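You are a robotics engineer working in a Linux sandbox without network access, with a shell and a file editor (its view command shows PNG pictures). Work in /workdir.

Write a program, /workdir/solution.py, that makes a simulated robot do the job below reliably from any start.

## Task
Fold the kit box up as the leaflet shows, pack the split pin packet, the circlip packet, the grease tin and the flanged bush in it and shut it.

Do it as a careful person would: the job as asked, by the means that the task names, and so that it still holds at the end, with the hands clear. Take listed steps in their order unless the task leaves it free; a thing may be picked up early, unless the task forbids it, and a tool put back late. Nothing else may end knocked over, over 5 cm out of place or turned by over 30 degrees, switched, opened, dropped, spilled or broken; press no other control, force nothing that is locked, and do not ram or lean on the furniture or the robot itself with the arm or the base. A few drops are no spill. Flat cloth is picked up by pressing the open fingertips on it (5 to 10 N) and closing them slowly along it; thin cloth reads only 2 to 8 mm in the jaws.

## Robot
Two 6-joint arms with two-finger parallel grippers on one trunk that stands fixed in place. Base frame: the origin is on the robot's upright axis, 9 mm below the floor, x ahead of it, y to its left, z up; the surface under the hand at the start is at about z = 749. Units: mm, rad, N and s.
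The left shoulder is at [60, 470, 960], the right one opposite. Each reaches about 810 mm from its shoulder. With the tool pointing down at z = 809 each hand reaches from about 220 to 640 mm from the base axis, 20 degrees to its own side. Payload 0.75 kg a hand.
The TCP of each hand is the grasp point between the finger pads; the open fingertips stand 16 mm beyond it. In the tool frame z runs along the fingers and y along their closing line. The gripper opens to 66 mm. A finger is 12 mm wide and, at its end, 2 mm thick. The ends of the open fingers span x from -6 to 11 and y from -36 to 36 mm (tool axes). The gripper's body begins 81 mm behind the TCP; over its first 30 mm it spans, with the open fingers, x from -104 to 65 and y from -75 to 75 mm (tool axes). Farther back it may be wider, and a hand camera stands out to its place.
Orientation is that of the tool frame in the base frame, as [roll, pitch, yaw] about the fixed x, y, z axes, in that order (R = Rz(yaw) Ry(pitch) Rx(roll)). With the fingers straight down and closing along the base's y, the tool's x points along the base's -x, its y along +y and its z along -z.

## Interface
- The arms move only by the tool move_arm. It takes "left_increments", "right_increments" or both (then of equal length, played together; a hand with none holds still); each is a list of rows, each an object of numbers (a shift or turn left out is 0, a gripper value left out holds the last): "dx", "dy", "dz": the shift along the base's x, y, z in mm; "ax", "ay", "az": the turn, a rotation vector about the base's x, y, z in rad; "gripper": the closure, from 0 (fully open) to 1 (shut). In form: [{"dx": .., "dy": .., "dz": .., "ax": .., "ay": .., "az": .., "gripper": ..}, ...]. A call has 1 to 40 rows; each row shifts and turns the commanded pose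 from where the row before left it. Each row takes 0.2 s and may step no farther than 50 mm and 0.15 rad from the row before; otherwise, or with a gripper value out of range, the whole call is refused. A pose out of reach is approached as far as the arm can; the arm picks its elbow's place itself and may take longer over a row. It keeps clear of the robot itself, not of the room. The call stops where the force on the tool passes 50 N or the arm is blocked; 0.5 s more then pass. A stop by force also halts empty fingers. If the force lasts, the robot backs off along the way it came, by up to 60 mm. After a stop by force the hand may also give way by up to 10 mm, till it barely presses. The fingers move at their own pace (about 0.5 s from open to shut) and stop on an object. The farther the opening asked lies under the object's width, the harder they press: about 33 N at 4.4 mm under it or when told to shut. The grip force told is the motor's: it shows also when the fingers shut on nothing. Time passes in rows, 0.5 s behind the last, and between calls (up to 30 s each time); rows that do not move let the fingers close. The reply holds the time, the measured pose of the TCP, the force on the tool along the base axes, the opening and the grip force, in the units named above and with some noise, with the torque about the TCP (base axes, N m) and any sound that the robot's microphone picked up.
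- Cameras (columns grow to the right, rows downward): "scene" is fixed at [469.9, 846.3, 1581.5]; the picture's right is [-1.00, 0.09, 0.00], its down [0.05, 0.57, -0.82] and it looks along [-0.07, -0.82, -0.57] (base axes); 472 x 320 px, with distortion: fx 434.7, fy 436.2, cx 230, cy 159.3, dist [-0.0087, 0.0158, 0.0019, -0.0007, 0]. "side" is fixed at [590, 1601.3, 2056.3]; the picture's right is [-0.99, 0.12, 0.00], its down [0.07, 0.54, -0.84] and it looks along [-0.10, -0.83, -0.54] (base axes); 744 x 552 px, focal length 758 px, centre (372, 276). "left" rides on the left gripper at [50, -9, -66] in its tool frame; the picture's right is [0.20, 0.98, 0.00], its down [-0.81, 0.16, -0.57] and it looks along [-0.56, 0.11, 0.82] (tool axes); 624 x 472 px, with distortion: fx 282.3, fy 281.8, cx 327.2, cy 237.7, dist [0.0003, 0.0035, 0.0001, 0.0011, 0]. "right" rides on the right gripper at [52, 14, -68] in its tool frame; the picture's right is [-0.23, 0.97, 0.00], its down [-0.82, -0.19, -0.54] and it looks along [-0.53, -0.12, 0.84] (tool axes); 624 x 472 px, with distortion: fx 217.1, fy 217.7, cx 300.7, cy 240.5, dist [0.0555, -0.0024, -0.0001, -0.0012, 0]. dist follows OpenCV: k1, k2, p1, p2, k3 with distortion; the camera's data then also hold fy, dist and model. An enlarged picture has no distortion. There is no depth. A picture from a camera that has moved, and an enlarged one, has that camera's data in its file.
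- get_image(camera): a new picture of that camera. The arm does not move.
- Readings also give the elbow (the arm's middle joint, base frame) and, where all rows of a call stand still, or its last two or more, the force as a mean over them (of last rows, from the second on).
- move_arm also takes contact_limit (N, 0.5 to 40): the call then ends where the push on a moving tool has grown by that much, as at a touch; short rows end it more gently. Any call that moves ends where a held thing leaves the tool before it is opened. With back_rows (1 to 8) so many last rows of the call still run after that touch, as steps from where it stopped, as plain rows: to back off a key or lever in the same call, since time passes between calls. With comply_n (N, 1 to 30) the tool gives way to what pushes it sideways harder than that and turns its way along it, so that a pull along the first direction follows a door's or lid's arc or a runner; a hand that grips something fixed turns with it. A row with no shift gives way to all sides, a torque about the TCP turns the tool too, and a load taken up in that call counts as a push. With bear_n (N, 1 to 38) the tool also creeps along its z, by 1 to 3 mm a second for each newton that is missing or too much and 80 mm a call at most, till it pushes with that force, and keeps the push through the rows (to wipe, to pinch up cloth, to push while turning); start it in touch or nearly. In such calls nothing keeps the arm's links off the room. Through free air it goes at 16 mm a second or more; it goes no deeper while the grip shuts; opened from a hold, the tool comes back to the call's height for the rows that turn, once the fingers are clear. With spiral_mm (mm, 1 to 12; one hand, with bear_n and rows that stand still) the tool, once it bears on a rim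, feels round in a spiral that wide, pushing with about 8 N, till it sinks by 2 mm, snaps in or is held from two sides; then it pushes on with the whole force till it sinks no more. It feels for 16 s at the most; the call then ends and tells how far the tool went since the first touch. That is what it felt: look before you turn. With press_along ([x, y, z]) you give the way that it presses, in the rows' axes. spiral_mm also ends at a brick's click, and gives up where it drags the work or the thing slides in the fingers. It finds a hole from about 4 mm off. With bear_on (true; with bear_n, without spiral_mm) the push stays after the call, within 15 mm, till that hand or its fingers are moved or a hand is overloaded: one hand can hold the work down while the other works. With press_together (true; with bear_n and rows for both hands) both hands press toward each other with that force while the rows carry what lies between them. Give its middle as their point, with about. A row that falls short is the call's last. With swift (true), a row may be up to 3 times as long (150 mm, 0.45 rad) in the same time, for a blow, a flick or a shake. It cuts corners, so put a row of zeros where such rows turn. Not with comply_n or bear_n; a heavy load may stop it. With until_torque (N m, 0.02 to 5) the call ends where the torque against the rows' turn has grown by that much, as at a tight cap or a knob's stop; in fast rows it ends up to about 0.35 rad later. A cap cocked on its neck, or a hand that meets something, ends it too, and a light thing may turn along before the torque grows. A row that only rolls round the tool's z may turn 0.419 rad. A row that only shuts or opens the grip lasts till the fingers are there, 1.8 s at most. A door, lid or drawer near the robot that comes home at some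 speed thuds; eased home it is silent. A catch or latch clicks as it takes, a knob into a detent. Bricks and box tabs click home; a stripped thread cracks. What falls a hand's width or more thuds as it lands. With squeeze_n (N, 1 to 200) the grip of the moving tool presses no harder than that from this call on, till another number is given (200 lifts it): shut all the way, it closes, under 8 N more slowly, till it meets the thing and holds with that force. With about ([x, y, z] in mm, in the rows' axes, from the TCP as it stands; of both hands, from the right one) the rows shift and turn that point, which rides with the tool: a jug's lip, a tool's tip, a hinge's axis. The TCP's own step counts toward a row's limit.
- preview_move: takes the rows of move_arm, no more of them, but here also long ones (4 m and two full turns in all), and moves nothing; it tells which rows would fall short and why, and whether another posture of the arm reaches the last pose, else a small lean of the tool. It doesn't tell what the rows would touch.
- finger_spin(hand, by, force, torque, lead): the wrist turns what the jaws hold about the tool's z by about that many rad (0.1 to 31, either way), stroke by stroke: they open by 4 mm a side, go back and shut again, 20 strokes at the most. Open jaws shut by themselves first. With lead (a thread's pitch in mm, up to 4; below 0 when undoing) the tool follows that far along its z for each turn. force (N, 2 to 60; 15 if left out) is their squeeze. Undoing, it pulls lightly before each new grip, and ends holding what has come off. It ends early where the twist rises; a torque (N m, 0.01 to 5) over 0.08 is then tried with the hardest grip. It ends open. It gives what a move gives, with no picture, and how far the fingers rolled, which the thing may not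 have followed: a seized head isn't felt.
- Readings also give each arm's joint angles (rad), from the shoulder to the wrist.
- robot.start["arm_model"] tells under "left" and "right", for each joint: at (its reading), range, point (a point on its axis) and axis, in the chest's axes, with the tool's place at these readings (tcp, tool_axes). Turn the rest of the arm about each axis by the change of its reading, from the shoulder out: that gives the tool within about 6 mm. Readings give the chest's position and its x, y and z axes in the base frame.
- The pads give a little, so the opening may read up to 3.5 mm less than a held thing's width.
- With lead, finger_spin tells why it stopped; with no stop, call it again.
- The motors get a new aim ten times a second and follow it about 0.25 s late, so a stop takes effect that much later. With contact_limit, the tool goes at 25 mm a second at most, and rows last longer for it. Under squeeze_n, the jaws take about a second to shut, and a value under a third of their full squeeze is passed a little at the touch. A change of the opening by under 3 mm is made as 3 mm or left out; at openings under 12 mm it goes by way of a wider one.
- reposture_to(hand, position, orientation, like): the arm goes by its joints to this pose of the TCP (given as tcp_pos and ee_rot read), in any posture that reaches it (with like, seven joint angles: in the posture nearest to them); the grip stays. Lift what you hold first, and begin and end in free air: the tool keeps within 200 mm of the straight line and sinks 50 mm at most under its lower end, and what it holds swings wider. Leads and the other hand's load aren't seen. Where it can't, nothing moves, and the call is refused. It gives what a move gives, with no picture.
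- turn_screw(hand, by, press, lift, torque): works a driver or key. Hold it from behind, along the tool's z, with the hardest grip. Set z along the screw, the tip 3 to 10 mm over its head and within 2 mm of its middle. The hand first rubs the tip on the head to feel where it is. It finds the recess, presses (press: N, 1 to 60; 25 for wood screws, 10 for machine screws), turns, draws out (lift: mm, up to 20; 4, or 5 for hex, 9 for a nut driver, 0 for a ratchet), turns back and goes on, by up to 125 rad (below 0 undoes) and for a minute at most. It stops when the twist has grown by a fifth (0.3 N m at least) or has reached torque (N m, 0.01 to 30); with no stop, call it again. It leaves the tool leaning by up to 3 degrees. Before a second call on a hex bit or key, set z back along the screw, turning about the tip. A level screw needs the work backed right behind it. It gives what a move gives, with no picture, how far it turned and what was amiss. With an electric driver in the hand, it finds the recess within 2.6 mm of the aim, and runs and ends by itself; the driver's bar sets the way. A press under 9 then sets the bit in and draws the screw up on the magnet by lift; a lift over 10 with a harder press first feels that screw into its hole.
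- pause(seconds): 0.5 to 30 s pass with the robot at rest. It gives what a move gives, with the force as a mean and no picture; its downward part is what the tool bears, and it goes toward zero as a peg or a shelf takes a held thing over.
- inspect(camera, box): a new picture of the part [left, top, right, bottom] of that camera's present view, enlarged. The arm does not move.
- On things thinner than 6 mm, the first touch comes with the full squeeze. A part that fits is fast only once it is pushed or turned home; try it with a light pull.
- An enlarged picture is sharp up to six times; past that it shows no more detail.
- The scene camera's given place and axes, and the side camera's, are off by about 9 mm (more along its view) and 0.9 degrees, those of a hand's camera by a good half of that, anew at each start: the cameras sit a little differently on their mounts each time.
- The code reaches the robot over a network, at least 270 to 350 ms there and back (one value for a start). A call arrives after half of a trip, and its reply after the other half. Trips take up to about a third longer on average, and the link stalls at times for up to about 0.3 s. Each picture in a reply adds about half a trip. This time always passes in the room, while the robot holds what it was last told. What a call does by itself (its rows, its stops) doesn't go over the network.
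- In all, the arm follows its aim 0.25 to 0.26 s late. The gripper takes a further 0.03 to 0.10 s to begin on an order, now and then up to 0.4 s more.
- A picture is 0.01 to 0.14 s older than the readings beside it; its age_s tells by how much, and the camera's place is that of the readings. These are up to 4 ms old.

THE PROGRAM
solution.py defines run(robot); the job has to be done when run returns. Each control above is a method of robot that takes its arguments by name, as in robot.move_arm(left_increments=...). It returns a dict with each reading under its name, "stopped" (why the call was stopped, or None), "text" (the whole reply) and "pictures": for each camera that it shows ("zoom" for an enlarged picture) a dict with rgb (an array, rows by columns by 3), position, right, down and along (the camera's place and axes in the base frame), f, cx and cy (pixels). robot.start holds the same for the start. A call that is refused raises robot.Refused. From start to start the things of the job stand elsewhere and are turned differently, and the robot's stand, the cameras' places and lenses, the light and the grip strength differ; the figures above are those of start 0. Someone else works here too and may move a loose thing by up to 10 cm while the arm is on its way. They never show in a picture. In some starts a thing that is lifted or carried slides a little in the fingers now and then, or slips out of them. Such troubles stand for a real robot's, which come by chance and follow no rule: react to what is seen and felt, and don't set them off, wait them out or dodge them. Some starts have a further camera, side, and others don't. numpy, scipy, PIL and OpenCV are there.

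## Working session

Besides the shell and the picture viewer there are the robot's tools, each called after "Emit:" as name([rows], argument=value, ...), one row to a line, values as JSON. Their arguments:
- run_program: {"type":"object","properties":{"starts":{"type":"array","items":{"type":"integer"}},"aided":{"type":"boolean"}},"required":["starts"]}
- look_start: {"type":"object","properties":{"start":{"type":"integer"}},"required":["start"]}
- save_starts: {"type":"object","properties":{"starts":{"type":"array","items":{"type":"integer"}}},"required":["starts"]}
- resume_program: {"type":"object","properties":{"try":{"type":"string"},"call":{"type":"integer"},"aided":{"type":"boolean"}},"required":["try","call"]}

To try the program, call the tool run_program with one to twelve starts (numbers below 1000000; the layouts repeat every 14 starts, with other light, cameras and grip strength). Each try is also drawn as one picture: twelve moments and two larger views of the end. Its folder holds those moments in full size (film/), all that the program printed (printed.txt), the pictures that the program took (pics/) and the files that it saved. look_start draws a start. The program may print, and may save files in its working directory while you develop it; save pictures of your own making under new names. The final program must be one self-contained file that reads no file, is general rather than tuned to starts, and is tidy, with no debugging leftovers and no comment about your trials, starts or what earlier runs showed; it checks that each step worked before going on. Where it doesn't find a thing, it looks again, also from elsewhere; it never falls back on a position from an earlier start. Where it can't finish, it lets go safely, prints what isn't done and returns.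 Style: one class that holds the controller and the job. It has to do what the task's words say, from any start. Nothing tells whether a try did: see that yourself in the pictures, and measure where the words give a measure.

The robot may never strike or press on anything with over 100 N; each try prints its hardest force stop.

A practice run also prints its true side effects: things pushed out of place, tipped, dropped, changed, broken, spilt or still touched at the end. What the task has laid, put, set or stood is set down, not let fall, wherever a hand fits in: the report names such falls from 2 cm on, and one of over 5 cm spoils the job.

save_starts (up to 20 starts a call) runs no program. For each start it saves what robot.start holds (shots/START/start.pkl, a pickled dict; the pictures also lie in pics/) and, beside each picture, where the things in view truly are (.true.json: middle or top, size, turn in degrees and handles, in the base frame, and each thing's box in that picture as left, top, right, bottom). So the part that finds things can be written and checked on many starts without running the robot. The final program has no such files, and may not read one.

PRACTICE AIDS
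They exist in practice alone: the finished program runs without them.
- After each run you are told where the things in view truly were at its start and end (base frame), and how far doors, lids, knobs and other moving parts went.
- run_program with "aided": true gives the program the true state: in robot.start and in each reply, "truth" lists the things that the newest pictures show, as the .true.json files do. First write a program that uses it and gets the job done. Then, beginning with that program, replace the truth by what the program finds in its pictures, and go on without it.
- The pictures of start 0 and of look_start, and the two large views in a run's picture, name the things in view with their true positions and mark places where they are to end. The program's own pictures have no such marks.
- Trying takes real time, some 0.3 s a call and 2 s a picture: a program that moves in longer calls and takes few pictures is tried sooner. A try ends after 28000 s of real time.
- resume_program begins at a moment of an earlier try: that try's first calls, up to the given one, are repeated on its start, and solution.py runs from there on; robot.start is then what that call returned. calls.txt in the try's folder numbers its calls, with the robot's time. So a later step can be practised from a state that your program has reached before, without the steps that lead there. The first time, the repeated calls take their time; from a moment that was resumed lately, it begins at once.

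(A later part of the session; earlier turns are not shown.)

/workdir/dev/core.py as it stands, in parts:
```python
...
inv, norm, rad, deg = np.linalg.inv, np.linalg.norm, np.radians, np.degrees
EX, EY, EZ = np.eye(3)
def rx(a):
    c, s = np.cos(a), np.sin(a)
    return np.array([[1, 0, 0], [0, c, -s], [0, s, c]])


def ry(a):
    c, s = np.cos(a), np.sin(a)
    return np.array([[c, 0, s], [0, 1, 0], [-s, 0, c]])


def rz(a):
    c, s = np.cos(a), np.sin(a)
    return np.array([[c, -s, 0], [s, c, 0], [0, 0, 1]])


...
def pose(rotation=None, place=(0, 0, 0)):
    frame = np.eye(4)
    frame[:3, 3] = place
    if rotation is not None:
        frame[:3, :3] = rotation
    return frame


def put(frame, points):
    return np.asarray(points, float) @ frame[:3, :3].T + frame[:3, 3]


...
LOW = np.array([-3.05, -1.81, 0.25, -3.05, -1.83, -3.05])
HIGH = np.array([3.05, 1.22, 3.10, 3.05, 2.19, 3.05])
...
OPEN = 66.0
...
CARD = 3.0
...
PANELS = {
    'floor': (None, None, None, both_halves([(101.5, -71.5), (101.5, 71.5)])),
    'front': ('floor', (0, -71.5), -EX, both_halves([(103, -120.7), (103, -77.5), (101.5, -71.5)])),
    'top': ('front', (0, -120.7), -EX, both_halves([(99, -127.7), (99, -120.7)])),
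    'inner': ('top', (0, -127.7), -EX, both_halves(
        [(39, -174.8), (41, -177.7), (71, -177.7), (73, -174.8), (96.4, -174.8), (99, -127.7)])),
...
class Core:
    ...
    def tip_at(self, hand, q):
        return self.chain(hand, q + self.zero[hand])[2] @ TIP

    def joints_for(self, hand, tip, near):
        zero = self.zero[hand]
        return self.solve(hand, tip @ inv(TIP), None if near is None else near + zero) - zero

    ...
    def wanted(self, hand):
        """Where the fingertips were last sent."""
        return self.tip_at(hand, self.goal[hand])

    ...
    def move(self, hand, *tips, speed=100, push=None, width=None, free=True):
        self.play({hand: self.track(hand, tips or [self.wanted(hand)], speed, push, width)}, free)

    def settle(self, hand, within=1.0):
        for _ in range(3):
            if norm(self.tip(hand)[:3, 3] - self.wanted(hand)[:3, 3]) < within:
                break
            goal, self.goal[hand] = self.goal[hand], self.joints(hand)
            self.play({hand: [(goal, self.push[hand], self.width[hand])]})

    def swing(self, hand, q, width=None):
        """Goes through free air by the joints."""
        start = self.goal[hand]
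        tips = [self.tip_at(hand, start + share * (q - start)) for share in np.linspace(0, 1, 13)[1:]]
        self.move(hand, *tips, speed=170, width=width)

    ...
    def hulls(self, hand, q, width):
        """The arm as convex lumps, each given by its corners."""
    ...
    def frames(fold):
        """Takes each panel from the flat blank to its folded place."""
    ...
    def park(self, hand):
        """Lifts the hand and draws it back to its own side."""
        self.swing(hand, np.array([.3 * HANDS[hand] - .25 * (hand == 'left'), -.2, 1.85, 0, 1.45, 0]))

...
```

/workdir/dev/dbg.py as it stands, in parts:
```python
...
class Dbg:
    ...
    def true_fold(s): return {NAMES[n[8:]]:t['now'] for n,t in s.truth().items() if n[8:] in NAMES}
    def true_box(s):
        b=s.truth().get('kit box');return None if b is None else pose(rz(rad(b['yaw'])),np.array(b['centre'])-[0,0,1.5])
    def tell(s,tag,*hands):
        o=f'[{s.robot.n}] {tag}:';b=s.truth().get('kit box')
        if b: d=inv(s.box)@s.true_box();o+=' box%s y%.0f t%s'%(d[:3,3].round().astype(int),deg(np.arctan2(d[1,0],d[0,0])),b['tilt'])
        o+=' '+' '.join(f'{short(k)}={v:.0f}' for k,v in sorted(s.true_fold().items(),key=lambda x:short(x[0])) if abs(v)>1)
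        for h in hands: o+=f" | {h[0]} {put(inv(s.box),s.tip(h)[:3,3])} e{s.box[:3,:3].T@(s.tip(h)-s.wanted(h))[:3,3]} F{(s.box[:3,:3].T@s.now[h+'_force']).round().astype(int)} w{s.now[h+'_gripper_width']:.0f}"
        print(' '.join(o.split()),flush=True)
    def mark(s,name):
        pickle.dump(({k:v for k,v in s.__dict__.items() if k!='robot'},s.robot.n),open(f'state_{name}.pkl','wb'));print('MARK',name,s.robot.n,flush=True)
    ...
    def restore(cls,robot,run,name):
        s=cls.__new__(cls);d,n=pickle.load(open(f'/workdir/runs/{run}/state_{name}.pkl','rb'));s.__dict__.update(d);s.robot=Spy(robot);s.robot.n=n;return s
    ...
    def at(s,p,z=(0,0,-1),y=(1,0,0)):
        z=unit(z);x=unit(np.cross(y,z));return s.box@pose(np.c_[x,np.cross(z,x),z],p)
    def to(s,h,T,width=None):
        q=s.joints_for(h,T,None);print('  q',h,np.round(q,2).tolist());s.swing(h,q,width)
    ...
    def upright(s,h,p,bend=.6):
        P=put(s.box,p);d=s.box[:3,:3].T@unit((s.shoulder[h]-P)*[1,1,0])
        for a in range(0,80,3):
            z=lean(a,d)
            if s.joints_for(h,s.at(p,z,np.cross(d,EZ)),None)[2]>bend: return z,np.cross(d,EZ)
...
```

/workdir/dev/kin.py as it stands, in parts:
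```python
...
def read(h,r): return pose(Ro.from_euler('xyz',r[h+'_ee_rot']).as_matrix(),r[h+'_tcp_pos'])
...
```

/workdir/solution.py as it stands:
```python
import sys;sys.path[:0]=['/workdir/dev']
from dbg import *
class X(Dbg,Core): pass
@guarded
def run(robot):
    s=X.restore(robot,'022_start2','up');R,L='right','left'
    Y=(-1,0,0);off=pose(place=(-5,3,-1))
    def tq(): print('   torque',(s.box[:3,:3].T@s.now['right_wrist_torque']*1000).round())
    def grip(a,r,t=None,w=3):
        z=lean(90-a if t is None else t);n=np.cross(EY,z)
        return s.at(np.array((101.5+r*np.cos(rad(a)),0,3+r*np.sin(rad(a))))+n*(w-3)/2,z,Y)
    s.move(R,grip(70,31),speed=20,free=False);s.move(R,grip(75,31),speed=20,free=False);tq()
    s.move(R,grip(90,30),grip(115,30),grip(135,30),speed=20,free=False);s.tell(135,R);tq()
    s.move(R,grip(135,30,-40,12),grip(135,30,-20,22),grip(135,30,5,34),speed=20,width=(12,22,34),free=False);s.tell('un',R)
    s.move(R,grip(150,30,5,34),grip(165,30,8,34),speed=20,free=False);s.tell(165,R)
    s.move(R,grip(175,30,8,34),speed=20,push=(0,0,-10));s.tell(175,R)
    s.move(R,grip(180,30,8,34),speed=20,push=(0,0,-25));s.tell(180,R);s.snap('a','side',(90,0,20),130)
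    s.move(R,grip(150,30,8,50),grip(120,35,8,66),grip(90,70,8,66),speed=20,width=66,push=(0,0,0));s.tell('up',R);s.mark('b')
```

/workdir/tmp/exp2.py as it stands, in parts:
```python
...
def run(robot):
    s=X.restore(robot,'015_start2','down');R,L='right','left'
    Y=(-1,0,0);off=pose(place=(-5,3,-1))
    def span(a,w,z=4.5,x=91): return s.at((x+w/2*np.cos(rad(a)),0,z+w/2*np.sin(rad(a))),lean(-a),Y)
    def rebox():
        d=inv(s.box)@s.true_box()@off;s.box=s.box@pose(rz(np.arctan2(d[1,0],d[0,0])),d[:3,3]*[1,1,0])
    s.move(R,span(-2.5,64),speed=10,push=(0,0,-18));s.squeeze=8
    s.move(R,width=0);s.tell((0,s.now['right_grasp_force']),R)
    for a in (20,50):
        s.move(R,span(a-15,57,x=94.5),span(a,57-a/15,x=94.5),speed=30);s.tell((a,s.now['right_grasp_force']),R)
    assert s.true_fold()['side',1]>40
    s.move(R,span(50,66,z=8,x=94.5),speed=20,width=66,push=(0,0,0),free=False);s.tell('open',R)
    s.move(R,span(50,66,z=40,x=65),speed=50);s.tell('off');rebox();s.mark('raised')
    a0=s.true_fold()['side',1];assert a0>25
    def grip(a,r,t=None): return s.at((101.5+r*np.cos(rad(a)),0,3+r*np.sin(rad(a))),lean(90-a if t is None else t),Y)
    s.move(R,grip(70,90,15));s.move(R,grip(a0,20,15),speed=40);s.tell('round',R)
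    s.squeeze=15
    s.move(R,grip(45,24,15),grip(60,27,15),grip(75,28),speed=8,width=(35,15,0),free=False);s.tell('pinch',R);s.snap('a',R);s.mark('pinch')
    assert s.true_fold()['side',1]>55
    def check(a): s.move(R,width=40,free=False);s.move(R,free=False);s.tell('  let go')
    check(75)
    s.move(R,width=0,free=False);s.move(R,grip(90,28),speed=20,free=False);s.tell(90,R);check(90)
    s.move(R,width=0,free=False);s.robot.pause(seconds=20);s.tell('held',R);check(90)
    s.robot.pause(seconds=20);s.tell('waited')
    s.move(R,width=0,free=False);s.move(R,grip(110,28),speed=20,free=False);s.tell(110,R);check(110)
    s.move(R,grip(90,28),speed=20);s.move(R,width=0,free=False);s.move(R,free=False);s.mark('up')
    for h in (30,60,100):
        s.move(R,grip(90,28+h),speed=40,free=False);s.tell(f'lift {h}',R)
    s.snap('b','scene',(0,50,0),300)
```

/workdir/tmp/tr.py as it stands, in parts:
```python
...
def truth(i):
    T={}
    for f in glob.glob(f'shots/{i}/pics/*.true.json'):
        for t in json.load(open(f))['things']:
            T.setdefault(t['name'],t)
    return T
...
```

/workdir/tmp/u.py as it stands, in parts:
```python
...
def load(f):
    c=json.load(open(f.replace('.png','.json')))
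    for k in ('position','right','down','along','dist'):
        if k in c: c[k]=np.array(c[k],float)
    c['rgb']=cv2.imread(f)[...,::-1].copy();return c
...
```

```bash
cd /workdir && python3 - <<'E'
s=open('solution.py').read()
s=s.replace("    s.move(R,grip(135,30,-40,12)","""    zl,yl=s.upright(L,(-135,-20,3),1.2)
    s.to(L,s.at((-135,-20,90),zl,yl),66);s.move(L,s.at((-135,-20,10),zl,yl),speed=50)
    s.move(L,s.at((-135,-20,5),zl,yl),speed=15,push=(0,0,-18));s.tell('press',L)
    s.move(R,grip(135,30,-40,12)""")
open('solution.py','w').write(s)
E
```

```text
(no output)
```

Emit:
resume_program(try="022_start2", call=104, aided=true)

```text
start 2: the program ran to its end; ended at 289 s after 12 calls; force stops 0; side effects: kit box is still touched; kit goods is still touched; picture: runs/024_start2/film.png
truly, at the start (base frame, mm): kit box middle [290.0, -85.0, 749.0], turned -145.0 degrees; split pin packet middle [535.0, 150.0, 761.0], turned 52.0 degrees; kit box inside top [291.0, -86.0, 751.0], turned -145.0 degrees; circlip packet middle [494.0, 91.0, 761.0], turned -48.0 degrees; grease tin middle [477.0, 223.0, 760.0], turned 92.0 degrees; flanged bush middle [405.0, 114.0, 760.0], turned 146.0 degrees; kit box back wall middle [345.0, -164.0, 749.0], turned to -0.0 degrees (shut 90.0, open 0.0); kit box left side middle [393.0, -12.0, 749.0], turned to 0.0 degrees (shut 90.0, open 0.0); kit box left back ear middle [448.0, -91.0, 749.0], turned to 0.0 degrees (shut 90.0, open 0.0); kit box front wall middle [234.0, -6.0, 749.0], turned to -0.0 degrees (shut 90.0, open 0.0); kit box left front ear middle [337.0, 67.0, 749.0], turned to -0.0 degrees (shut 90.0, open 0.0); kit box wall top middle [218.0, 17.0, 749.0], turned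 to -0.0 degrees (shut 90.0, open 0.0); kit box lid middle [397.0, -238.0, 749.0], turned to -0.0 degrees (shut 90.0, open 0.0); kit box right side middle [186.0, -157.0, 749.0], turned to 0.0 degrees (shut 90.0, open 0.0); kit box right back ear middle [242.0, -236.0, 749.0], turned to 0.0 degrees (shut 90.0, open 0.0); kit box left lid wing middle [494.0, -174.0, 749.0], turned to 0.0 degrees (shut 90.0, open 0.0)
truly, at the end (base frame, mm): kit box middle [377.0, -127.0, 749.0], turned -132.0 degrees; split pin packet middle [536.0, 151.0, 761.0], turned 52.0 degrees; kit box inside top [378.0, -128.0, 751.0], turned -132.0 degrees; circlip packet middle [494.0, 92.0, 761.0], turned -47.0 degrees; grease tin middle [477.0, 224.0, 760.0], turned 93.0 degrees; flanged bush middle [406.0, 114.0, 760.0], turned 146.0 degrees; kit box left side middle [461.0, -33.0, 750.0], turned to 1.3 degrees (shut 90.0, open 0.0); kit box right side middle [309.0, -201.0, 774.0], turned to 92.5 degrees (shut 90.0, open 0.0); kit box left front ear middle [389.0, 32.0, 750.0], turned to 0.2 degrees (shut 90.0, open 0.0); kit box right back ear middle [363.0, -274.0, 775.0], turned to -41.3 degrees (shut 90.0, open 0.0); kit box right front ear middle [230.0, -155.0, 775.0], turned to -41.2 degrees (shut 90.0, open 0.0); kit box left back ear middle [532.0, -97.0, 750.0], turned to 0.1 degrees (shut 90.0, open 0.0); kit box front wall middle [305.0, -62.0, 749.0], turned to 0.1 degrees (shut 90.0, open 0.0); kit box back wall middle [448.0, -191.0, 749.0], turned to 0.0 degrees (shut 90.0, open 0.0); kit box wall top middle [284.0, -43.0, 749.0], turned to -0.0 degrees (shut 90.0, open 0.0); service kit tray middle [470.0, 145.0, 754.0], turned -133.0 degrees
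truly, parts that move: kit box back wall turns from 90 (shut) to 0 (open) degrees: -0 at the start, -0.3 to 0.2 on the way, 0 at the end; kit box left side turns from 90 (shut) to 0 (open) degrees: 0 at the start, 0 to 1.3 on the way, 1.3 at the end; kit box left back ear turns from 90 (shut) to 0 (open) degrees: 0 at the start, 0 to 0.1 on the way, 0.1 at the end; kit box front wall turns from 90 (shut) to 0 (open) degrees: -0 at the start, -0 to 0.4 on the way, 0.1 at the end; kit box left front ear turns from 90 (shut) to 0 (open) degrees: -0 at the start, -0 to 0.2 on the way, 0.2 at the end; kit box wall top turns from 90 (shut) to 0 (open) degrees: -0 at the start, -0 to -0 on the way, -0 at the end; kit box lid turns from 90 (shut) to 0 (open) degrees: -0 at the start, -0 to -0 on the way, 0 at the end; kit box right side turns from 90 (shut) to 0 (open) degrees: 0 at the start, 0 to 161.7 on the way, 92.5 at the end
   torque [54. 75. 10.]
[107] 135: box[-1 -3 3] y0 t1 Rbe=-1 Rfe=-1 Rs=133 | r [79.2 0.4 24.7] e[-1.1 0.4 0.5] F[5 0 2] w2
   torque [-22. 129. -40.]
  q left [-0.88, 0.73, 1.23, -0.03, 0.69, 0.0]
[110] press: box[-1 -3 3] y0 t1 Ls=1 Rbe=-1 Rfe=-1 Rs=133 | l [-128.7 -22.3 5.4] e[ 6.3 -2.3 0.4] F[ 2 0 20] w66
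[111] un: box[-1 -4 1] y0 t0 Ls=1 Rbe=-1 Rfe=-1 Rs=129 | r [63.7 -0.1 26.8] e[-1.1 -0.1 1.3] F[-1 0 2] w32
[112] 165: box[-1 -3 1] y0 t0 Ls=1 Rbe=-29 Rfe=-29 Rs=148 | r [56.1 0.8 21.2] e[-1. 0.8 8.3] F[11 0 25] w34
[113] 175: box[-1 -3 1] y0 t0 Ls=1 Rbe=-77 Rfe=-77 Rs=161 | r [53.5 0.8 15.8] e[-2.8 0.8 8. ] F[10 0 27] w33
[114] 180: box[-1 -3 1] y0 t0 Ls=1 Rbe=-79 Rfe=-79 Rs=162 | r [53.6 1. 15.5] e[-2.5 1. 10.3] F[12 0 44] w32
[116] up: box[-1 -3 1] y0 t0 Ls=1 Rbe=-41 Rfe=-41 Rs=92 | r [71. 0.9 76. ] e[ 0.7 0.9 -1.3] F[-2 -1 -2] w66
MARK b 116
```

```bash
cd /workdir
cat tmp/tr.py; cat tmp/top.py | head -40; python3 - <<'E'
import sys;sys.path.insert(0,'/workdir/tmp')
from tr import truth
names=set()
for i in range(14):
    t=truth(i);names|=set(t)
    print(i,[(n[:9],t[n]['centre'][:2],t[n]['yaw']) for n in t if n=='kit box' or 'tray' in n or 'leaf' in n])
print([n for n in names if 'kit box' not in n])
E
```

```text
import json,glob,pickle,numpy as np
def truth(i):
    T={}
    for f in glob.glob(f'shots/{i}/pics/*.true.json'):
        for t in json.load(open(f))['things']:
            T.setdefault(t['name'],t)
    return T
if __name__=='__main__':
  for i in range(14):
    T=truth(i); b=T['kit box']
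    d=pickle.load(open(f'shots/{i}/start.pkl','rb'))
    print('==',i,b['centre'],b['size'],b['yaw'],b['foot_top_z'],T.get('kit box inside',{}).get('size'),d['left_tcp_pos'],d['right_tcp_pos'],list(d['pictures']))
    a=np.radians(b['yaw']);R=np.array([[np.cos(a),np.sin(a),0],[-np.sin(a),np.cos(a),0],[0,0,1]])
    for n,t in sorted(T.items()):
        if i in (0,8,13) or 'kit box' not in n:
            c=t.get('centre',t.get('top'))
            s=f"   {n:28s} {np.round(R@(np.array(c)-b['centre']))}"
            if 'pivot' in t: s+=f" piv {np.round(R@(np.array(t['pivot'])-b['centre']))} ax {np.round(R@t['axis'],1)} {t['now']} {t['shut_open']}"
            if 'handles' in t: s+=f" h {np.round(R@(np.array(t['handles'][0])-b['centre']))}"
            if 'size' in t: s+=f" size {t['size']} yaw {t['yaw']-b['yaw']} {t.get('foot_top_z')} abs {c}"
            print(s)
import pickle,numpy as np,cv2,sys
sys.path.insert(0,'tmp')
from tr import truth
from scipy.spatial.transform import Rotation as Ro
def proj(c,P):
    d=P-c['position'];z=d@c['along'];x=d@c['right']/z;y=d@c['down']/z
    k=c.get('dist',np.zeros(5));r=x*x+y*y;g=1+k[0]*r+k[1]*r*r
    return np.stack([c['f']*(x*g+2*k[2]*x*y+k[3]*(r+2*x*x))+c['cx'],c.get('fy',c['f'])*(y*g+k[2]*(r+2*y*y)+2*k[3]*x*y)+c['cy']],-1)
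T=[]
for i in range(14):
    d=pickle.load(open(f'shots/{i}/start.pkl','rb'));b=truth(i)['kit box']
    s=3.2
    u,v=np.meshgrid(np.arange(440),np.arange(340))
    P=np.stack([1000-v*s,600-u*s,u*0+b['foot_top_z'][0]],-1)
    im=0
    for c in ('side','scene'):
        m=proj(d['pictures'][c],P).astype('f4')
        a=cv2.remap(d['pictures'][c]['rgb'],m[...,0],m[...,1],1)
        im=np.where(a>0,a,im).astype('u1')
    for y in (470,-470):
        for r in (3,600,740): cv2.circle(im,(int((600-y)/s),int(940/s)),int(r/s)+1,(255,0,0) if y>0 else (0,255,0),1)
    cv2.putText(im,str(i),(5,20),0,.7,(255,255,0),2)
    T.append(im)
    for h in ('left','right'):
        R=Ro.from_euler('xyz',d[h+'_ee_rot']).as_matrix();c=d['pictures'][h]
        print(i,h,np.round(R.T@(c['position']-d[h+'_tcp_pos'])),np.round(R.T@c['along'],2),np.round(R.T@c['right'],2),c['f'],c['rgb'].shape,c['model'],c['dist'][:2])
    print('    scene',d['pictures']['scene']['position'],d['pictures']['scene']['f'],d['pictures']['side']['position'])
T+=[T[0]*0]*2
cv2.imwrite('tmp/m.png',np.vstack([np.hstack(T[k:k+4]) for k in range(0,16,4)])[...,::-1])
0 [('kit box', [269.0, -138.0], -136.0), ('service k', [506.0, 17.0], -134.0)]
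1 [('kit box', [300.0, -205.0], -140.0), ('service k', [453.0, 21.0], -146.0)]
2 [('kit box', [290.0, -85.0], -145.0)]
3 [('kit box', [308.0, -150.0], -95.0), ('service k', [354.0, 123.0], -80.0)]
4 [('kit box', [301.0, -158.0], -121.0), ('service k', [481.0, 81.0], -135.0)]
5 [('kit box', [402.0, -78.0], -121.0), ('service k', [492.0, 156.0], -121.0)]
6 [('kit box', [302.0, -199.0], -142.0), ('service k', [469.0, 11.0], -135.0)]
7 [('kit box', [355.0, -266.0], -106.0)]
8 [('kit box', [341.0, -181.0], -128.0), ('service k', [479.0, 78.0], -125.0)]
9 [('kit box', [357.0, -153.0], -129.0), ('service k', [531.0, 73.0], -140.0)]
10 [('kit box', [372.0, -288.0], -97.0)]
11 [('kit box', [343.0, -208.0], -101.0), ('service k', [333.0, 55.0], -103.0)]
12 [('kit box', [314.0, -124.0], -106.0), ('service k', [431.0, 165.0], -92.0)]
13 [('kit box', [362.0, -285.0], -101.0), ('service k', [405.0, -4.0], -95.0)]
['split pin packet', 'service kit tray', 'circlip packet', 'flanged bush', 'grease tin']
```

```bash
cd /workdir && python3 tmp/top.py >/dev/null
```

```text
(no output)
```

View /workdir/tmp/m.png

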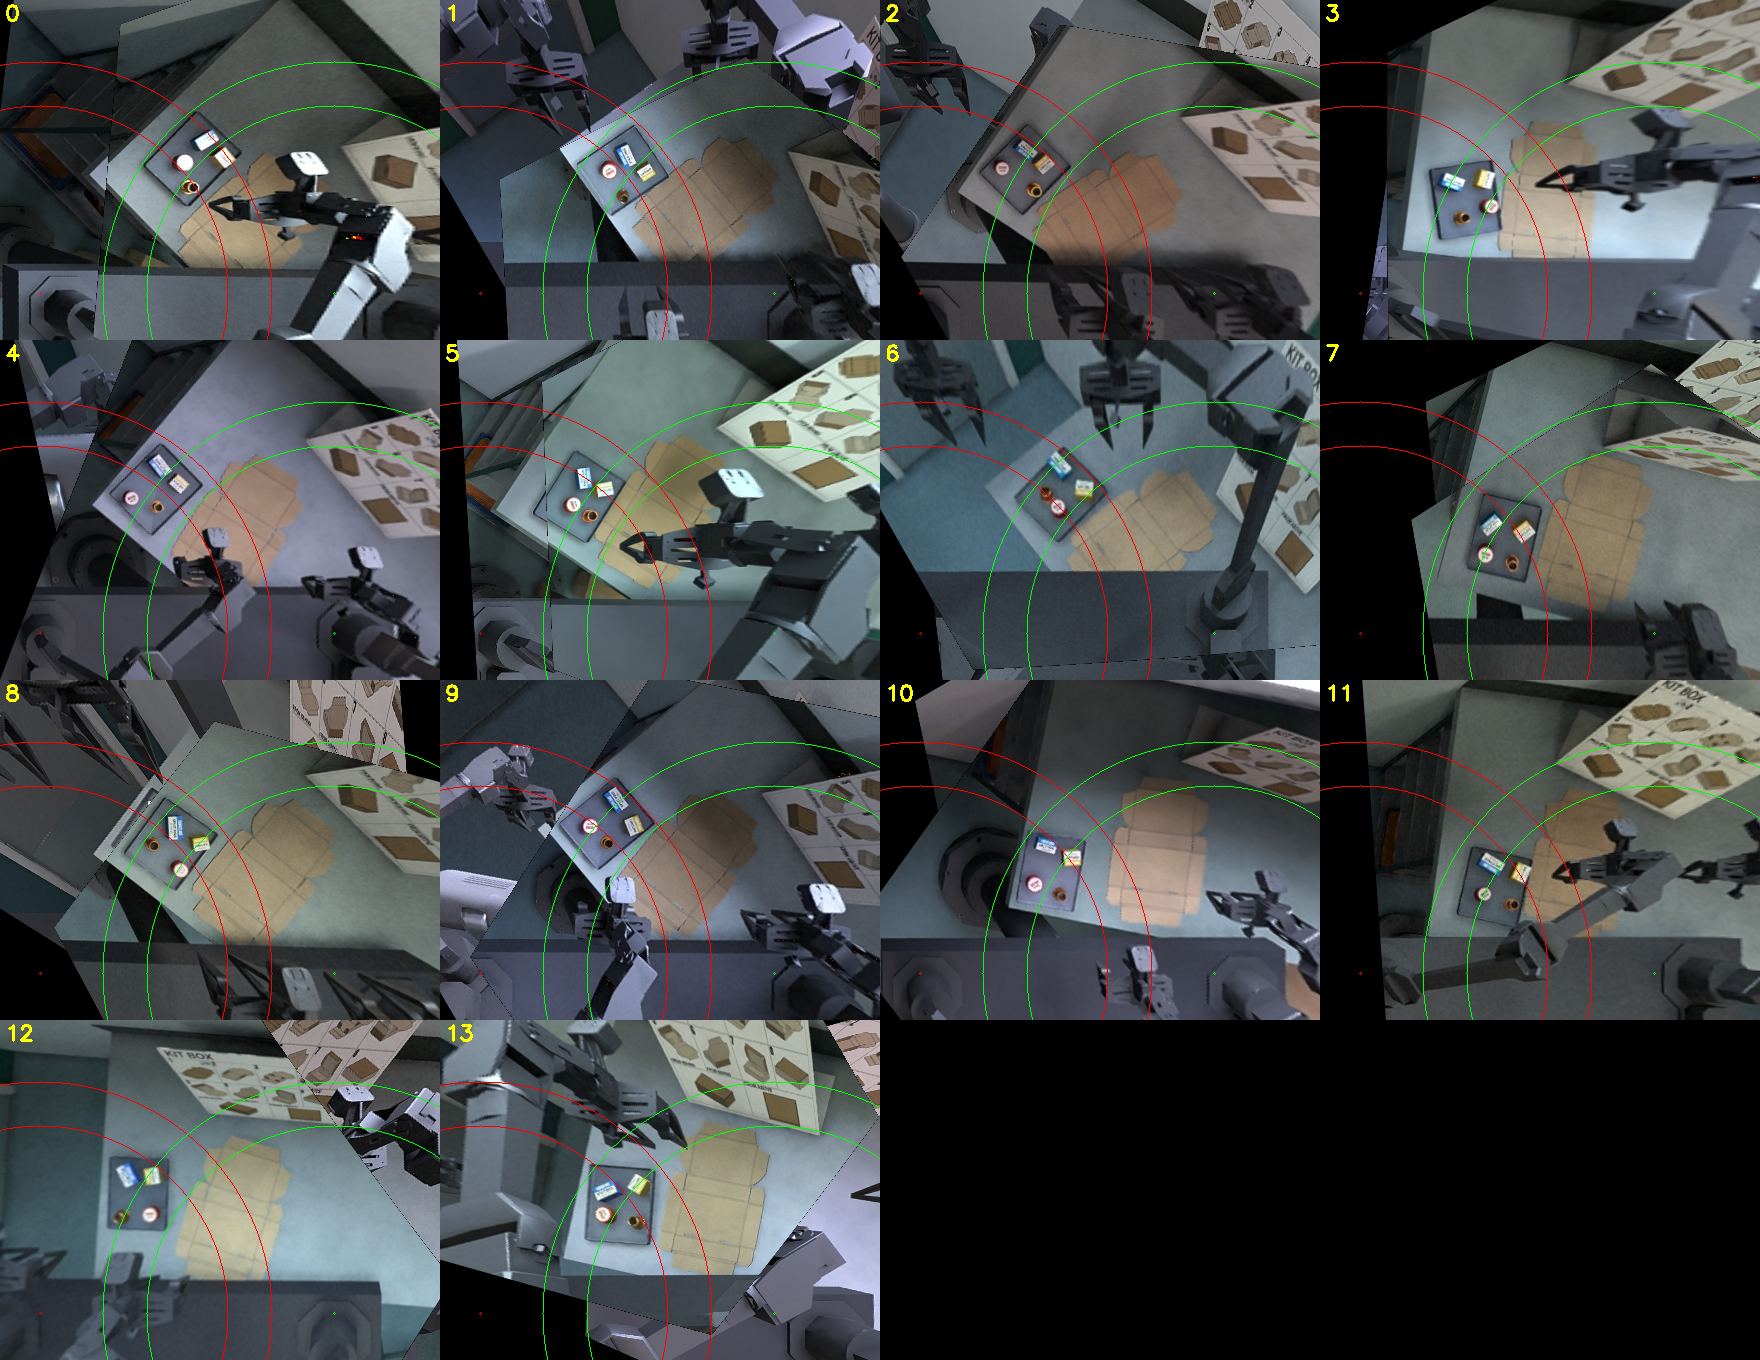

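```bash
cd /workdir
cat > dev/job.py <<'E'
from core import *


def ray(angle):
    return np.array([np.cos(rad(angle)), 0, np.sin(rad(angle))])


def held(point, lean=0, flip=1, slant=0):
    """Fingertips at a point, closing along x, leaning toward x and slanting toward y (degrees)."""
    return pose(ry(rad(lean)) @ rx(rad(-slant)) @ np.c_[flip * EY, flip * EX, -EZ], point)


def raised(tip, height):
    return pose(place=(0, 0, height)) @ tip


def backed(tip, way):
    return tip @ pose(place=(0, 0, -way))


class Job(Core):
    def crease(self, name, along=0, fold=None):
        """A frame on a crease: x runs out over the flat panel, z stands on its parent's inner face."""
        parent, point, axis, _ = PANELS[name]
        out = np.cross(EZ, axis)
        return (self.box @ self.frames(fold or self.fold)[parent]
                @ pose(np.c_[out, -axis, EZ], np.r_[point, CARD / 2] + along * np.abs(axis)))

    def room(self, hand, q, width=OPEN):
        lumps = self.hulls(hand, q, width)
        corners = np.concatenate(lumps[:-2])
        body = np.concatenate(lumps[2:-2])
        return dict(limits=60 * np.minimum(q - LOW, HIGH - q).min(), wrist=60 * (q[4] - .2),
                    platform=np.maximum(corners[:, 0] - 185, corners[:, 2] - 845).min(),
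                    bench=body[:, 2].min() - self.box[2, 3] - 3)

    def choose(self, hand, path, options):
        best = None
        for option in options:
            tips = path(*option)
            q = first = self.joints_for(hand, tips[0], None)
            rooms = []
            for tip in tips:
                q = self.joints_for(hand, tip, q)
                rooms.append(min((v, k) for k, v in self.room(hand, q).items()))
            score = min(min(rooms)[0], 20) - .15 * abs(option[-1])
            if best is None or score > best[0]:
                best = score, option, first, min(rooms)
        print('  choose', hand, best[1], best[3][1], round(best[3][0]))
        if best[3][0] < 0:
            raise RuntimeError('no room')
        return best[1]

    def reach(self, hand, tip, width, height=90):
        level = self.box[2, 3] + height
        here = self.wanted(hand)
        if here[2, 3] < level - 5:
            self.move(hand, raised(here, level - here[2, 3]), push=(0, 0, 0))
        self.swing(hand, self.joints_for(hand, raised(tip, max(level - tip[2, 3], 0)), self.joints_for(hand, tip, None)), width)
        self.move(hand, tip, speed=70)
        self.settle(hand)

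    def press(self, hand, point, force=18, leans=range(0, 50, 5)):
        place = put(self.box, (*point, CARD))
        heading = np.arctan2(*(self.shoulder[hand] - place)[1::-1])

        def path(flip, slant):
            return [pose(rz(heading - np.pi / 2), place) @ held((0, 0, 5 * np.sin(rad(slant))), 0, flip, slant)]
        tip, = path(*self.choose(hand, path, itertools.product((1, -1), leans)))
        self.reach(hand, raised(tip, 6), OPEN)
        self.move(hand, tip, speed=15, push=(0, 0, -force))

    def lift(self, hand, height=90):
        self.move(hand, raised(self.wanted(hand), 4), speed=20, push=(0, 0, 0), free=False)
        self.move(hand, raised(self.wanted(hand), height))

    def drag(self, shift):
        self.press('right', (0, 40), 6)
        self.move('right', pose(place=(*shift, 0)) @ self.wanted('right'), speed=30)
        self.lift('right')
        self.look()

    def prise(self, name, length, alongs=(0,), hand='right', top=50):
        """Raises a flat panel by its edge: one finger stands on its parent, the other draws the edge in."""
        foot = length - 59

        def span(lean, width, flip, along, slant):
            low = CARD / 2 + 5 * abs(np.sin(rad(slant))) * np.cos(rad(lean)) + 2 * np.sin(rad(max(lean, 0)))
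            return self.crease(name, along) @ held(np.array([foot, 0, low]) + width / 2 * ray(lean), -lean, flip, slant)

        def path(*way):
            return [span(lean, 60 - lean / 7, *way) for lean in np.linspace(0, top, 6)]
        way = self.choose(hand, path, itertools.product((1, -1), alongs, range(-30, 31, 10)))
        down = span(-2.6, 64, *way)
        self.squeeze = 8
        self.reach(hand, raised(down, 5), OPEN)
        self.move(hand, down, speed=10, push=(0, 0, -16))
        self.move(hand, width=0)
        self.tell('caught', hand)
        self.move(hand, *path(*way)[1:], speed=30)
        self.tell('prised', hand)
        self.move(hand, span(top, OPEN, *way), speed=20, width=OPEN, push=(0, 0, -3))
        self.move(hand, *[span(lean, OPEN, *way) for lean in np.linspace(top, 20, 4)[1:]], speed=30)
        self.move(hand, raised(self.wanted(hand), 8), speed=20, push=(0, 0, 0))
        self.move(hand, raised(span(0, OPEN, *way), 50))
        self.look()

    def bend(self, name, length, angle, final, alongs=(0,), hand='right', lean=10, frame=None):
        """Takes a half raised panel by its faces and turns it about its crease."""
        depth = min(17, length * np.sin(rad(angle)) - 3)

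        def closing(now, flip, along, slant):
            skew = rad(90 - now - lean)
            width = depth * np.tan(skew) + CARD / np.cos(skew)
            point = length * ray(now) - depth * ray(90 - lean) - (width / 2 - 1) * ray(-lean)
            return self.crease(name, along) @ held(point, lean, flip, slant), max(width - 5, 0)

        def turning(now, flip, along, slant):
            return self.crease(name, along) @ held((length - depth) * ray(now), 90 - now, flip, slant)

        def path(*way):
            return [closing(angle, *way)[0]] + [turning(now, *way) for now in np.linspace(90 - lean, final, 7)]
        way = self.choose(hand, path, itertools.product((1, -1), alongs, range(-30, 31, 10)))
        tips, widths = zip(*[closing(now, *way) for now in np.linspace(angle, 90 - lean, 6)])
        self.squeeze = 30
        self.reach(hand, tips[0], min(widths[0] + 20, OPEN), 50)
        self.move(hand, *tips, speed=10, width=widths, free=False)
        self.tell('pinched', hand)
        self.move(hand, *path(*way)[2:], speed=25, free=False)
        self.tell('bent', hand)
        return lambda now: turning(now, *way)

    def let_back(self, hand, turning, start):
        self.move(hand, *[turning(now) for now in np.linspace(start, 80, 5)[1:]], speed=30, free=False)
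        self.move(hand, width=30, free=False)
        self.move(hand, backed(self.wanted(hand), 45))
        self.look()
E
cat >> dev/dbg.py <<'E'
from job import *
class X(Dbg,Job):
    def look(s):
        if 'off' not in s.__dict__: s.off=pose(place=(s.box-s.true_box())[:3,3]+[0,0,1.4])
        if 'kit box' not in s.truth() or len(s.true_fold())<14: s.robot.get_image(camera='side' if 'side' in s.fixed else 'scene')
        s.box=s.off@s.true_box();s.fold.update(s.true_fold());s.tell('look %s %d'%(s.box[:2,3].round(),s.truth()['kit box']['yaw']))
R,L='right','left'
E
sed -i 's/d=inv(s.box)@s.true_box();/d=inv(s.box)@s.__dict__.get("off",np.eye(4))@s.true_box();/' dev/dbg.py
cat > solution.py <<'E'
import sys;sys.path[:0]=['/workdir/dev']
from dbg import *
@guarded
def run(robot):
    s=X.restore(robot,'013_start2','held');s.look();s.lift(L);s.park(L)
    s.drag((15,-60))
    for k in (-1,1):
        n=('side',k);s.prise(n,49.2);t=s.bend(n,49.2,s.fold[n],138);s.let_back(R,t,138)
    s.mark('sides')
    n=('wing',1);s.prise(n,40.8,(14,));t=s.bend(n,40.8,s.fold[n],140,(14,));s.mark('wing')
E
```

```text
(no output)
```

Emit:
resume_program(try="013_start2", call=75, aided=true)

```text
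start 2: the program ran to its end; ended at 202 s after 26 calls; force stops 0; side effects: none; picture: runs/025_start2/film.png
truly, at the start (base frame, mm): kit box middle [290.0, -85.0, 749.0], turned -145.0 degrees; split pin packet middle [535.0, 150.0, 761.0], turned 52.0 degrees; kit box inside top [291.0, -86.0, 751.0], turned -145.0 degrees; circlip packet middle [494.0, 91.0, 761.0], turned -48.0 degrees; grease tin middle [477.0, 223.0, 760.0], turned 92.0 degrees; flanged bush middle [405.0, 114.0, 760.0], turned 146.0 degrees; kit box back wall middle [345.0, -164.0, 749.0], turned to -0.0 degrees (shut 90.0, open 0.0); kit box left side middle [393.0, -12.0, 749.0], turned to 0.0 degrees (shut 90.0, open 0.0); kit box left back ear middle [448.0, -91.0, 749.0], turned to 0.0 degrees (shut 90.0, open 0.0); kit box front wall middle [234.0, -6.0, 749.0], turned to -0.0 degrees (shut 90.0, open 0.0); kit box left front ear middle [337.0, 67.0, 749.0], turned to -0.0 degrees (shut 90.0, open 0.0); kit box wall top middle [218.0, 17.0, 749.0], turned to -0.0 degrees (shut 90.0, open 0.0); kit box lid middle [397.0, -238.0, 749.0], turned to -0.0 degrees (shut 90.0, open 0.0); kit box right side middle [186.0, -157.0, 749.0], turned to 0.0 degrees (shut 90.0, open 0.0); kit box right back ear middle [242.0, -236.0, 749.0], turned to 0.0 degrees (shut 90.0, open 0.0); kit box left lid wing middle [494.0, -174.0, 749.0], turned to 0.0 degrees (shut 90.0, open 0.0)
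truly, at the end (base frame, mm): kit box middle [389.0, -184.0, 749.0], turned -131.0 degrees; split pin packet middle [535.0, 150.0, 761.0], turned 52.0 degrees; kit box inside top [391.0, -185.0, 751.0], turned -131.0 degrees; circlip packet middle [494.0, 91.0, 761.0], turned -48.0 degrees; grease tin middle [477.0, 223.0, 760.0], turned 92.0 degrees; flanged bush middle [405.0, 114.0, 760.0], turned 146.0 degrees; kit box left side middle [472.0, -89.0, 749.0], turned to 0.1 degrees (shut 90.0, open 0.0); kit box left front ear middle [398.0, -25.0, 749.0], turned to 0.0 degrees (shut 90.0, open 0.0); kit box left back ear middle [544.0, -152.0, 750.0], turned to 0.8 degrees (shut 90.0, open 0.0); kit box front wall middle [317.0, -121.0, 749.0], turned to 0.0 degrees (shut 90.0, open 0.0); kit box back wall middle [462.0, -247.0, 749.0], turned to -0.0 degrees (shut 90.0, open 0.0); kit box wall top middle [296.0, -103.0, 749.0], turned to -0.0 degrees (shut 90.0, open 0.0); kit box inner wall middle [275.0, -85.0, 749.0], turned to -0.0 degrees (shut 90.0, open 0.0); kit box left lid wing middle [609.0, -221.0, 749.0], turned to 0.0 degrees (shut 90.0, open 0.0); service kit tray middle [470.0, 145.0, 754.0], turned -133.0 degrees; kit box lid middle [531.0, -307.0, 749.0], turned to 0.0 degrees (shut 90.0, open 0.0)
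truly, parts that move: kit box back wall turns from 90 (shut) to 0 (open) degrees: -0 at the start, -0 to 0.1 on the way, -0 at the end; kit box left side turns from 90 (shut) to 0 (open) degrees: 0 at the start, 0 to 0.1 on the way, 0.1 at the end; kit box left back ear turns from 90 (shut) to 0 (open) degrees: 0 at the start, 0 to 0.8 on the way, 0.8 at the end; kit box front wall turns from 90 (shut) to 0 (open) degrees: -0 at the start, -0 to -0 on the way, 0 at the end; kit box left front ear turns from 90 (shut) to 0 (open) degrees: -0 at the start, -0 to -0 on the way, 0 at the end; kit box wall top turns from 90 (shut) to 0 (open) degrees: -0 at the start, -0 to -0 on the way, -0 at the end; kit box lid turns from 90 (shut) to 0 (open) degrees: -0 at the start, -0 to -0 on the way, 0 at the end; kit box right side turns from 90 (shut) to 0 (open) degrees: 0 at the start, 0 to 0 on the way, 0 at the end
[76] look [ 381. -133.] -133: box[0 0 0] y-0 t0
  choose right (1, 0) limits 32
[89] look [ 392. -180.] -133: box[0 0 0] y-0 t0
  choose right (-1, 0, 20) wrist 13
[95] caught: box[-5 -1 0] y-0 t0 | r [-125.6 -1.8 2.9] e[-1.9 -1.8 -0.3] F[-3 0 19] w57
[96] prised: box[-3 -1 0] y-0 t0 | r [-94.4 -5.4 4.4] e[ 14.3 -5.4 -21.5] F[-2 1 6] w0
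[101] look [ 394. -182.] -131: box[0 0 0] y-0 t0
  choose right (1, 0, 0) limits -9
ERROR RuntimeError('no room') [('run', 8), ('bend', 123), ('choose', 51)]
```

```bash
cd /workdir && cat > tmp/tips.py <<'E'
import sys;sys.path[:0]=['/workdir/dev']
from dbg import *
run,st,a,b=sys.argv[1:5]
s=X.__new__(X);s.__dict__.update(pickle.load(open(st,'rb'))[0])
f=open(f'runs/{run}/lag.pkl','rb')
while 1:
    try:r=pickle.load(f)
    except EOFError:break
    if int(a)<=r['n']<=int(b):
        T=s.tip_at(r['h'],r['q']);print(r['n'],r['h'],T[:3,3],'y tilt %.2f x tilt %.1f'%(deg(np.arcsin(T[2,1])),deg(np.arcsin(T[2,0]))),np.round(r['q'],2).tolist(),r['e']*1e3,r['t'])
E
python3 tmp/tips.py 025_start2 runs/013_start2/state_held.pkl 91 97;python3 tmp/tips.py 021_start2 runs/013_start2/state_held.pkl 84 87
```

```text
91 right [476.7 -88.8 757.1] y tilt 3.66 x tilt 19.7 [0.87, 1.07, 0.82, -0.34, 1.38, -1.37] [ -2.4   3.2 -49.4  10.1  37.9 -15.2] [ 0.4 -1.1 -0.6  0.  -0.1 -0. ]
92 right [475.8 -90.1 753.9] y tilt 3.77 x tilt 19.8 [0.87, 1.07, 0.83, -0.35, 1.37, -1.37] [ -2.1  35.2 -42.4   8.8  32.2 -11.9] [-0.3  0.9  0.5  0.   0.1  0. ]
93 right [476.4 -90.3 755. ] y tilt 3.67 x tilt 19.9 [0.87, 1.06, 0.83, -0.35, 1.37, -1.37] [ -2.2  34.8 -41.8   7.6  32.6 -11.6] [ 0.   0.3 -0.6 -0.1 -0.8 -0. ]
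94 right [476.  -88.4 750.9] y tilt 2.73 x tilt 19.1 [0.87, 1.06, 0.84, -0.33, 1.35, -1.35] [ -5.2 -28.2 -47.8 -22.9  30.8   4.2] [-0.5 -9.6 -3.7 -1.3  1.4  0. ]
95 right [476.6 -87.2 750.5] y tilt 2.66 x tilt 18.8 [0.87, 1.07, 0.84, -0.33, 1.35, -1.35] [ -6.2 -24.7 -55.  -18.2  30.5  -2.9] [  0.  -10.9  -5.7  -1.4  -0.1  -0. ]
96 right [ 452.8 -107.6  751.9] y tilt -45.58 x tilt 10.8 [0.89, 0.68, 1.93, -2.12, 0.44, 0.74] [-10.  -27.3 -11.6  -5.9 -44.4 -14.1] [-0.6 -3.6 -2.5 -0.3  1.1 -0. ]
97 right [464.  -94.7 776.5] y tilt -48.39 x tilt 11.5 [0.89, 0.65, 1.89, -2.09, 0.46, 0.69] [ -3.2  -5.7   4.    6.2 -43.8 -19.7] [ 0.2  0.3  0.8  0.1 -0.1  0. ]
84 right [ 298.8 -223.   749.4] y tilt 2.69 x tilt -0.3 [0.79, 0.38, 2.18, -0.0, 0.56, 1.6] [  2.5 -24.6  -7.9  -9.4  -1.2   6.6] [-0.1 -4.7 -2.1 -0.   0.1 -0. ]
85 right [ 298.5 -223.2  749.4] y tilt 2.65 x tilt -0.3 [0.79, 0.38, 2.18, -0.0, 0.56, 1.6] [  3.1 -25.   -6.8 -11.   -1.2   8.6] [-0.4 -4.1 -1.5 -0.1  0.3 -0. ]
86 right [ 308.2 -212.9  771.5] y tilt -49.13 x tilt 0.2 [0.8, 0.94, 1.26, -0.01, 1.83, 1.61] [ -2.4 -39.7  12.7   3.3  21.2  -8.9] [-0.4 -5.3  1.7 -0.3  4.8 -0.1]
87 right [ 306.3 -214.9  776.5] y tilt -49.03 x tilt 0.9 [0.8, 0.92, 1.28, -0.01, 1.82, 1.59] [ -2.3   2.3  -6.5   3.   -1.6 -24.3] [-0.  -1.  -1.8  0.  -0.8  0. ]
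```

```bash
cd /workdir && python3 - <<'E'
s=open('dev/job.py').read()
s=s.replace("""        way = self.choose(hand, path, itertools.product((1, -1), alongs, range(-30, 31, 10)))
        down""","""        way = self.choose(hand, path, itertools.product((1, -1), alongs, (0,)))
        down""").replace("top=50","top=38")
open('dev/job.py','w').write(s)
s=open('dev/dbg.py').read()
s=s.replace("""w{s.now[h+'_gripper_width']:.0f}\"""","""w{s.now[h+'_gripper_width']:.0f} g{s.now[h+'_grasp_force']:.0f}\"""")
open('dev/dbg.py','w').write(s)
s=open('solution.py').read()
s=s.replace("s.drag((15,-60))","s.drag((15,-60));s.mark('placed');print(s.lag[R])")
open('solution.py','w').write(s)
E
```

```text
(no output)
```

Emit:
resume_program(try="013_start2", call=75, aided=true)

```text
start 2: the program ran to its end; ended at 172 s after 15 calls; force stops 0; side effects: none; picture: runs/026_start2/film.png
truly, at the start (base frame, mm): kit box middle [290.0, -85.0, 749.0], turned -145.0 degrees; split pin packet middle [535.0, 150.0, 761.0], turned 52.0 degrees; kit box inside top [291.0, -86.0, 751.0], turned -145.0 degrees; circlip packet middle [494.0, 91.0, 761.0], turned -48.0 degrees; grease tin middle [477.0, 223.0, 760.0], turned 92.0 degrees; flanged bush middle [405.0, 114.0, 760.0], turned 146.0 degrees; kit box back wall middle [345.0, -164.0, 749.0], turned to -0.0 degrees (shut 90.0, open 0.0); kit box left side middle [393.0, -12.0, 749.0], turned to 0.0 degrees (shut 90.0, open 0.0); kit box left back ear middle [448.0, -91.0, 749.0], turned to 0.0 degrees (shut 90.0, open 0.0); kit box front wall middle [234.0, -6.0, 749.0], turned to -0.0 degrees (shut 90.0, open 0.0); kit box left front ear middle [337.0, 67.0, 749.0], turned to -0.0 degrees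 (shut 90.0, open 0.0); kit box wall top middle [218.0, 17.0, 749.0], turned to -0.0 degrees (shut 90.0, open 0.0); kit box lid middle [397.0, -238.0, 749.0], turned to -0.0 degrees (shut 90.0, open 0.0); kit box right side middle [186.0, -157.0, 749.0], turned to 0.0 degrees (shut 90.0, open 0.0); kit box right back ear middle [242.0, -236.0, 749.0], turned to 0.0 degrees (shut 90.0, open 0.0); kit box left lid wing middle [494.0, -174.0, 749.0], turned to 0.0 degrees (shut 90.0, open 0.0)
truly, at the end (base frame, mm): kit box middle [388.0, -181.0, 749.0], turned -133.0 degrees; split pin packet middle [535.0, 150.0, 761.0], turned 52.0 degrees; kit box inside top [389.0, -182.0, 751.0], turned -133.0 degrees; circlip packet middle [494.0, 91.0, 761.0], turned -48.0 degrees; grease tin middle [477.0, 223.0, 760.0], turned 92.0 degrees; flanged bush middle [405.0, 114.0, 760.0], turned 146.0 degrees; kit box back wall middle [459.0, -246.0, 749.0], turned to 0.0 degrees (shut 90.0, open 0.0); kit box right back ear middle [372.0, -338.0, 749.0], turned to 0.0 degrees (shut 90.0, open 0.0); kit box right side middle [302.0, -273.0, 749.0], turned to 0.0 degrees (shut 90.0, open 0.0); kit box lid middle [525.0, -308.0, 749.0], turned to -0.0 degrees (shut 90.0, open 0.0); kit box left back ear middle [544.0, -154.0, 749.0], turned to 0.0 degrees (shut 90.0, open 0.0); kit box left side middle [474.0, -89.0, 749.0], turned to 0.0 degrees (shut 90.0, open 0.0); kit box front wall middle [317.0, -115.0, 749.0], turned to -0.0 degrees (shut 90.0, open 0.0); kit box wall top middle [297.0, -96.0, 749.0], turned to 0.0 degrees (shut 90.0, open 0.0); kit box right lid wing middle [449.0, -395.0, 749.0], turned to 0.0 degrees (shut 90.0, open 0.0); kit box left lid wing middle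 [606.0, -226.0, 749.0], turned to 0.0 degrees (shut 90.0, open 0.0)
truly, parts that move: kit box back wall turns from 90 (shut) to 0 (open) degrees: -0 at the start, -0 to -0 on the way, 0 at the end; kit box left side turns from 90 (shut) to 0 (open) degrees: 0 at the start, 0 to 0 on the way, 0 at the end; kit box left back ear turns from 90 (shut) to 0 (open) degrees: 0 at the start, 0 to 0 on the way, 0 at the end; kit box front wall turns from 90 (shut) to 0 (open) degrees: -0 at the start, -0 to -0 on the way, -0 at the end; kit box left front ear turns from 90 (shut) to 0 (open) degrees: -0 at the start, -0 to -0 on the way, 0 at the end; kit box wall top turns from 90 (shut) to 0 (open) degrees: -0 at the start, -0 to -0 on the way, 0 at the end; kit box lid turns from 90 (shut) to 0 (open) degrees: -0 at the start, -0 to -0 on the way, -0 at the end; kit box right side turns from 90 (shut) to 0 (open) degrees: 0 at the start, 0 to 0 on the way, 0 at the end
[76] look [ 381. -133.] -133: box[0 0 0] y-0 t0
  choose right (1, 0) limits 32
[90] look [ 393. -179.] -133: box[0 0 0] y-0 t0
MARK placed 90
[ 1.6  1.2 10.5  7.6 -8.6  2.4  2.6  2.   0.8  1.5  3.5  6.8  3.2  2.2  2.7  1.2 -1.1 -1.7  6.3  9.3 -8.6 -6.5]
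  choose right (1, 0, 0) wrist -5
ERROR RuntimeError('no room') [('run', 8), ('prise', 93), ('choose', 51)]
```

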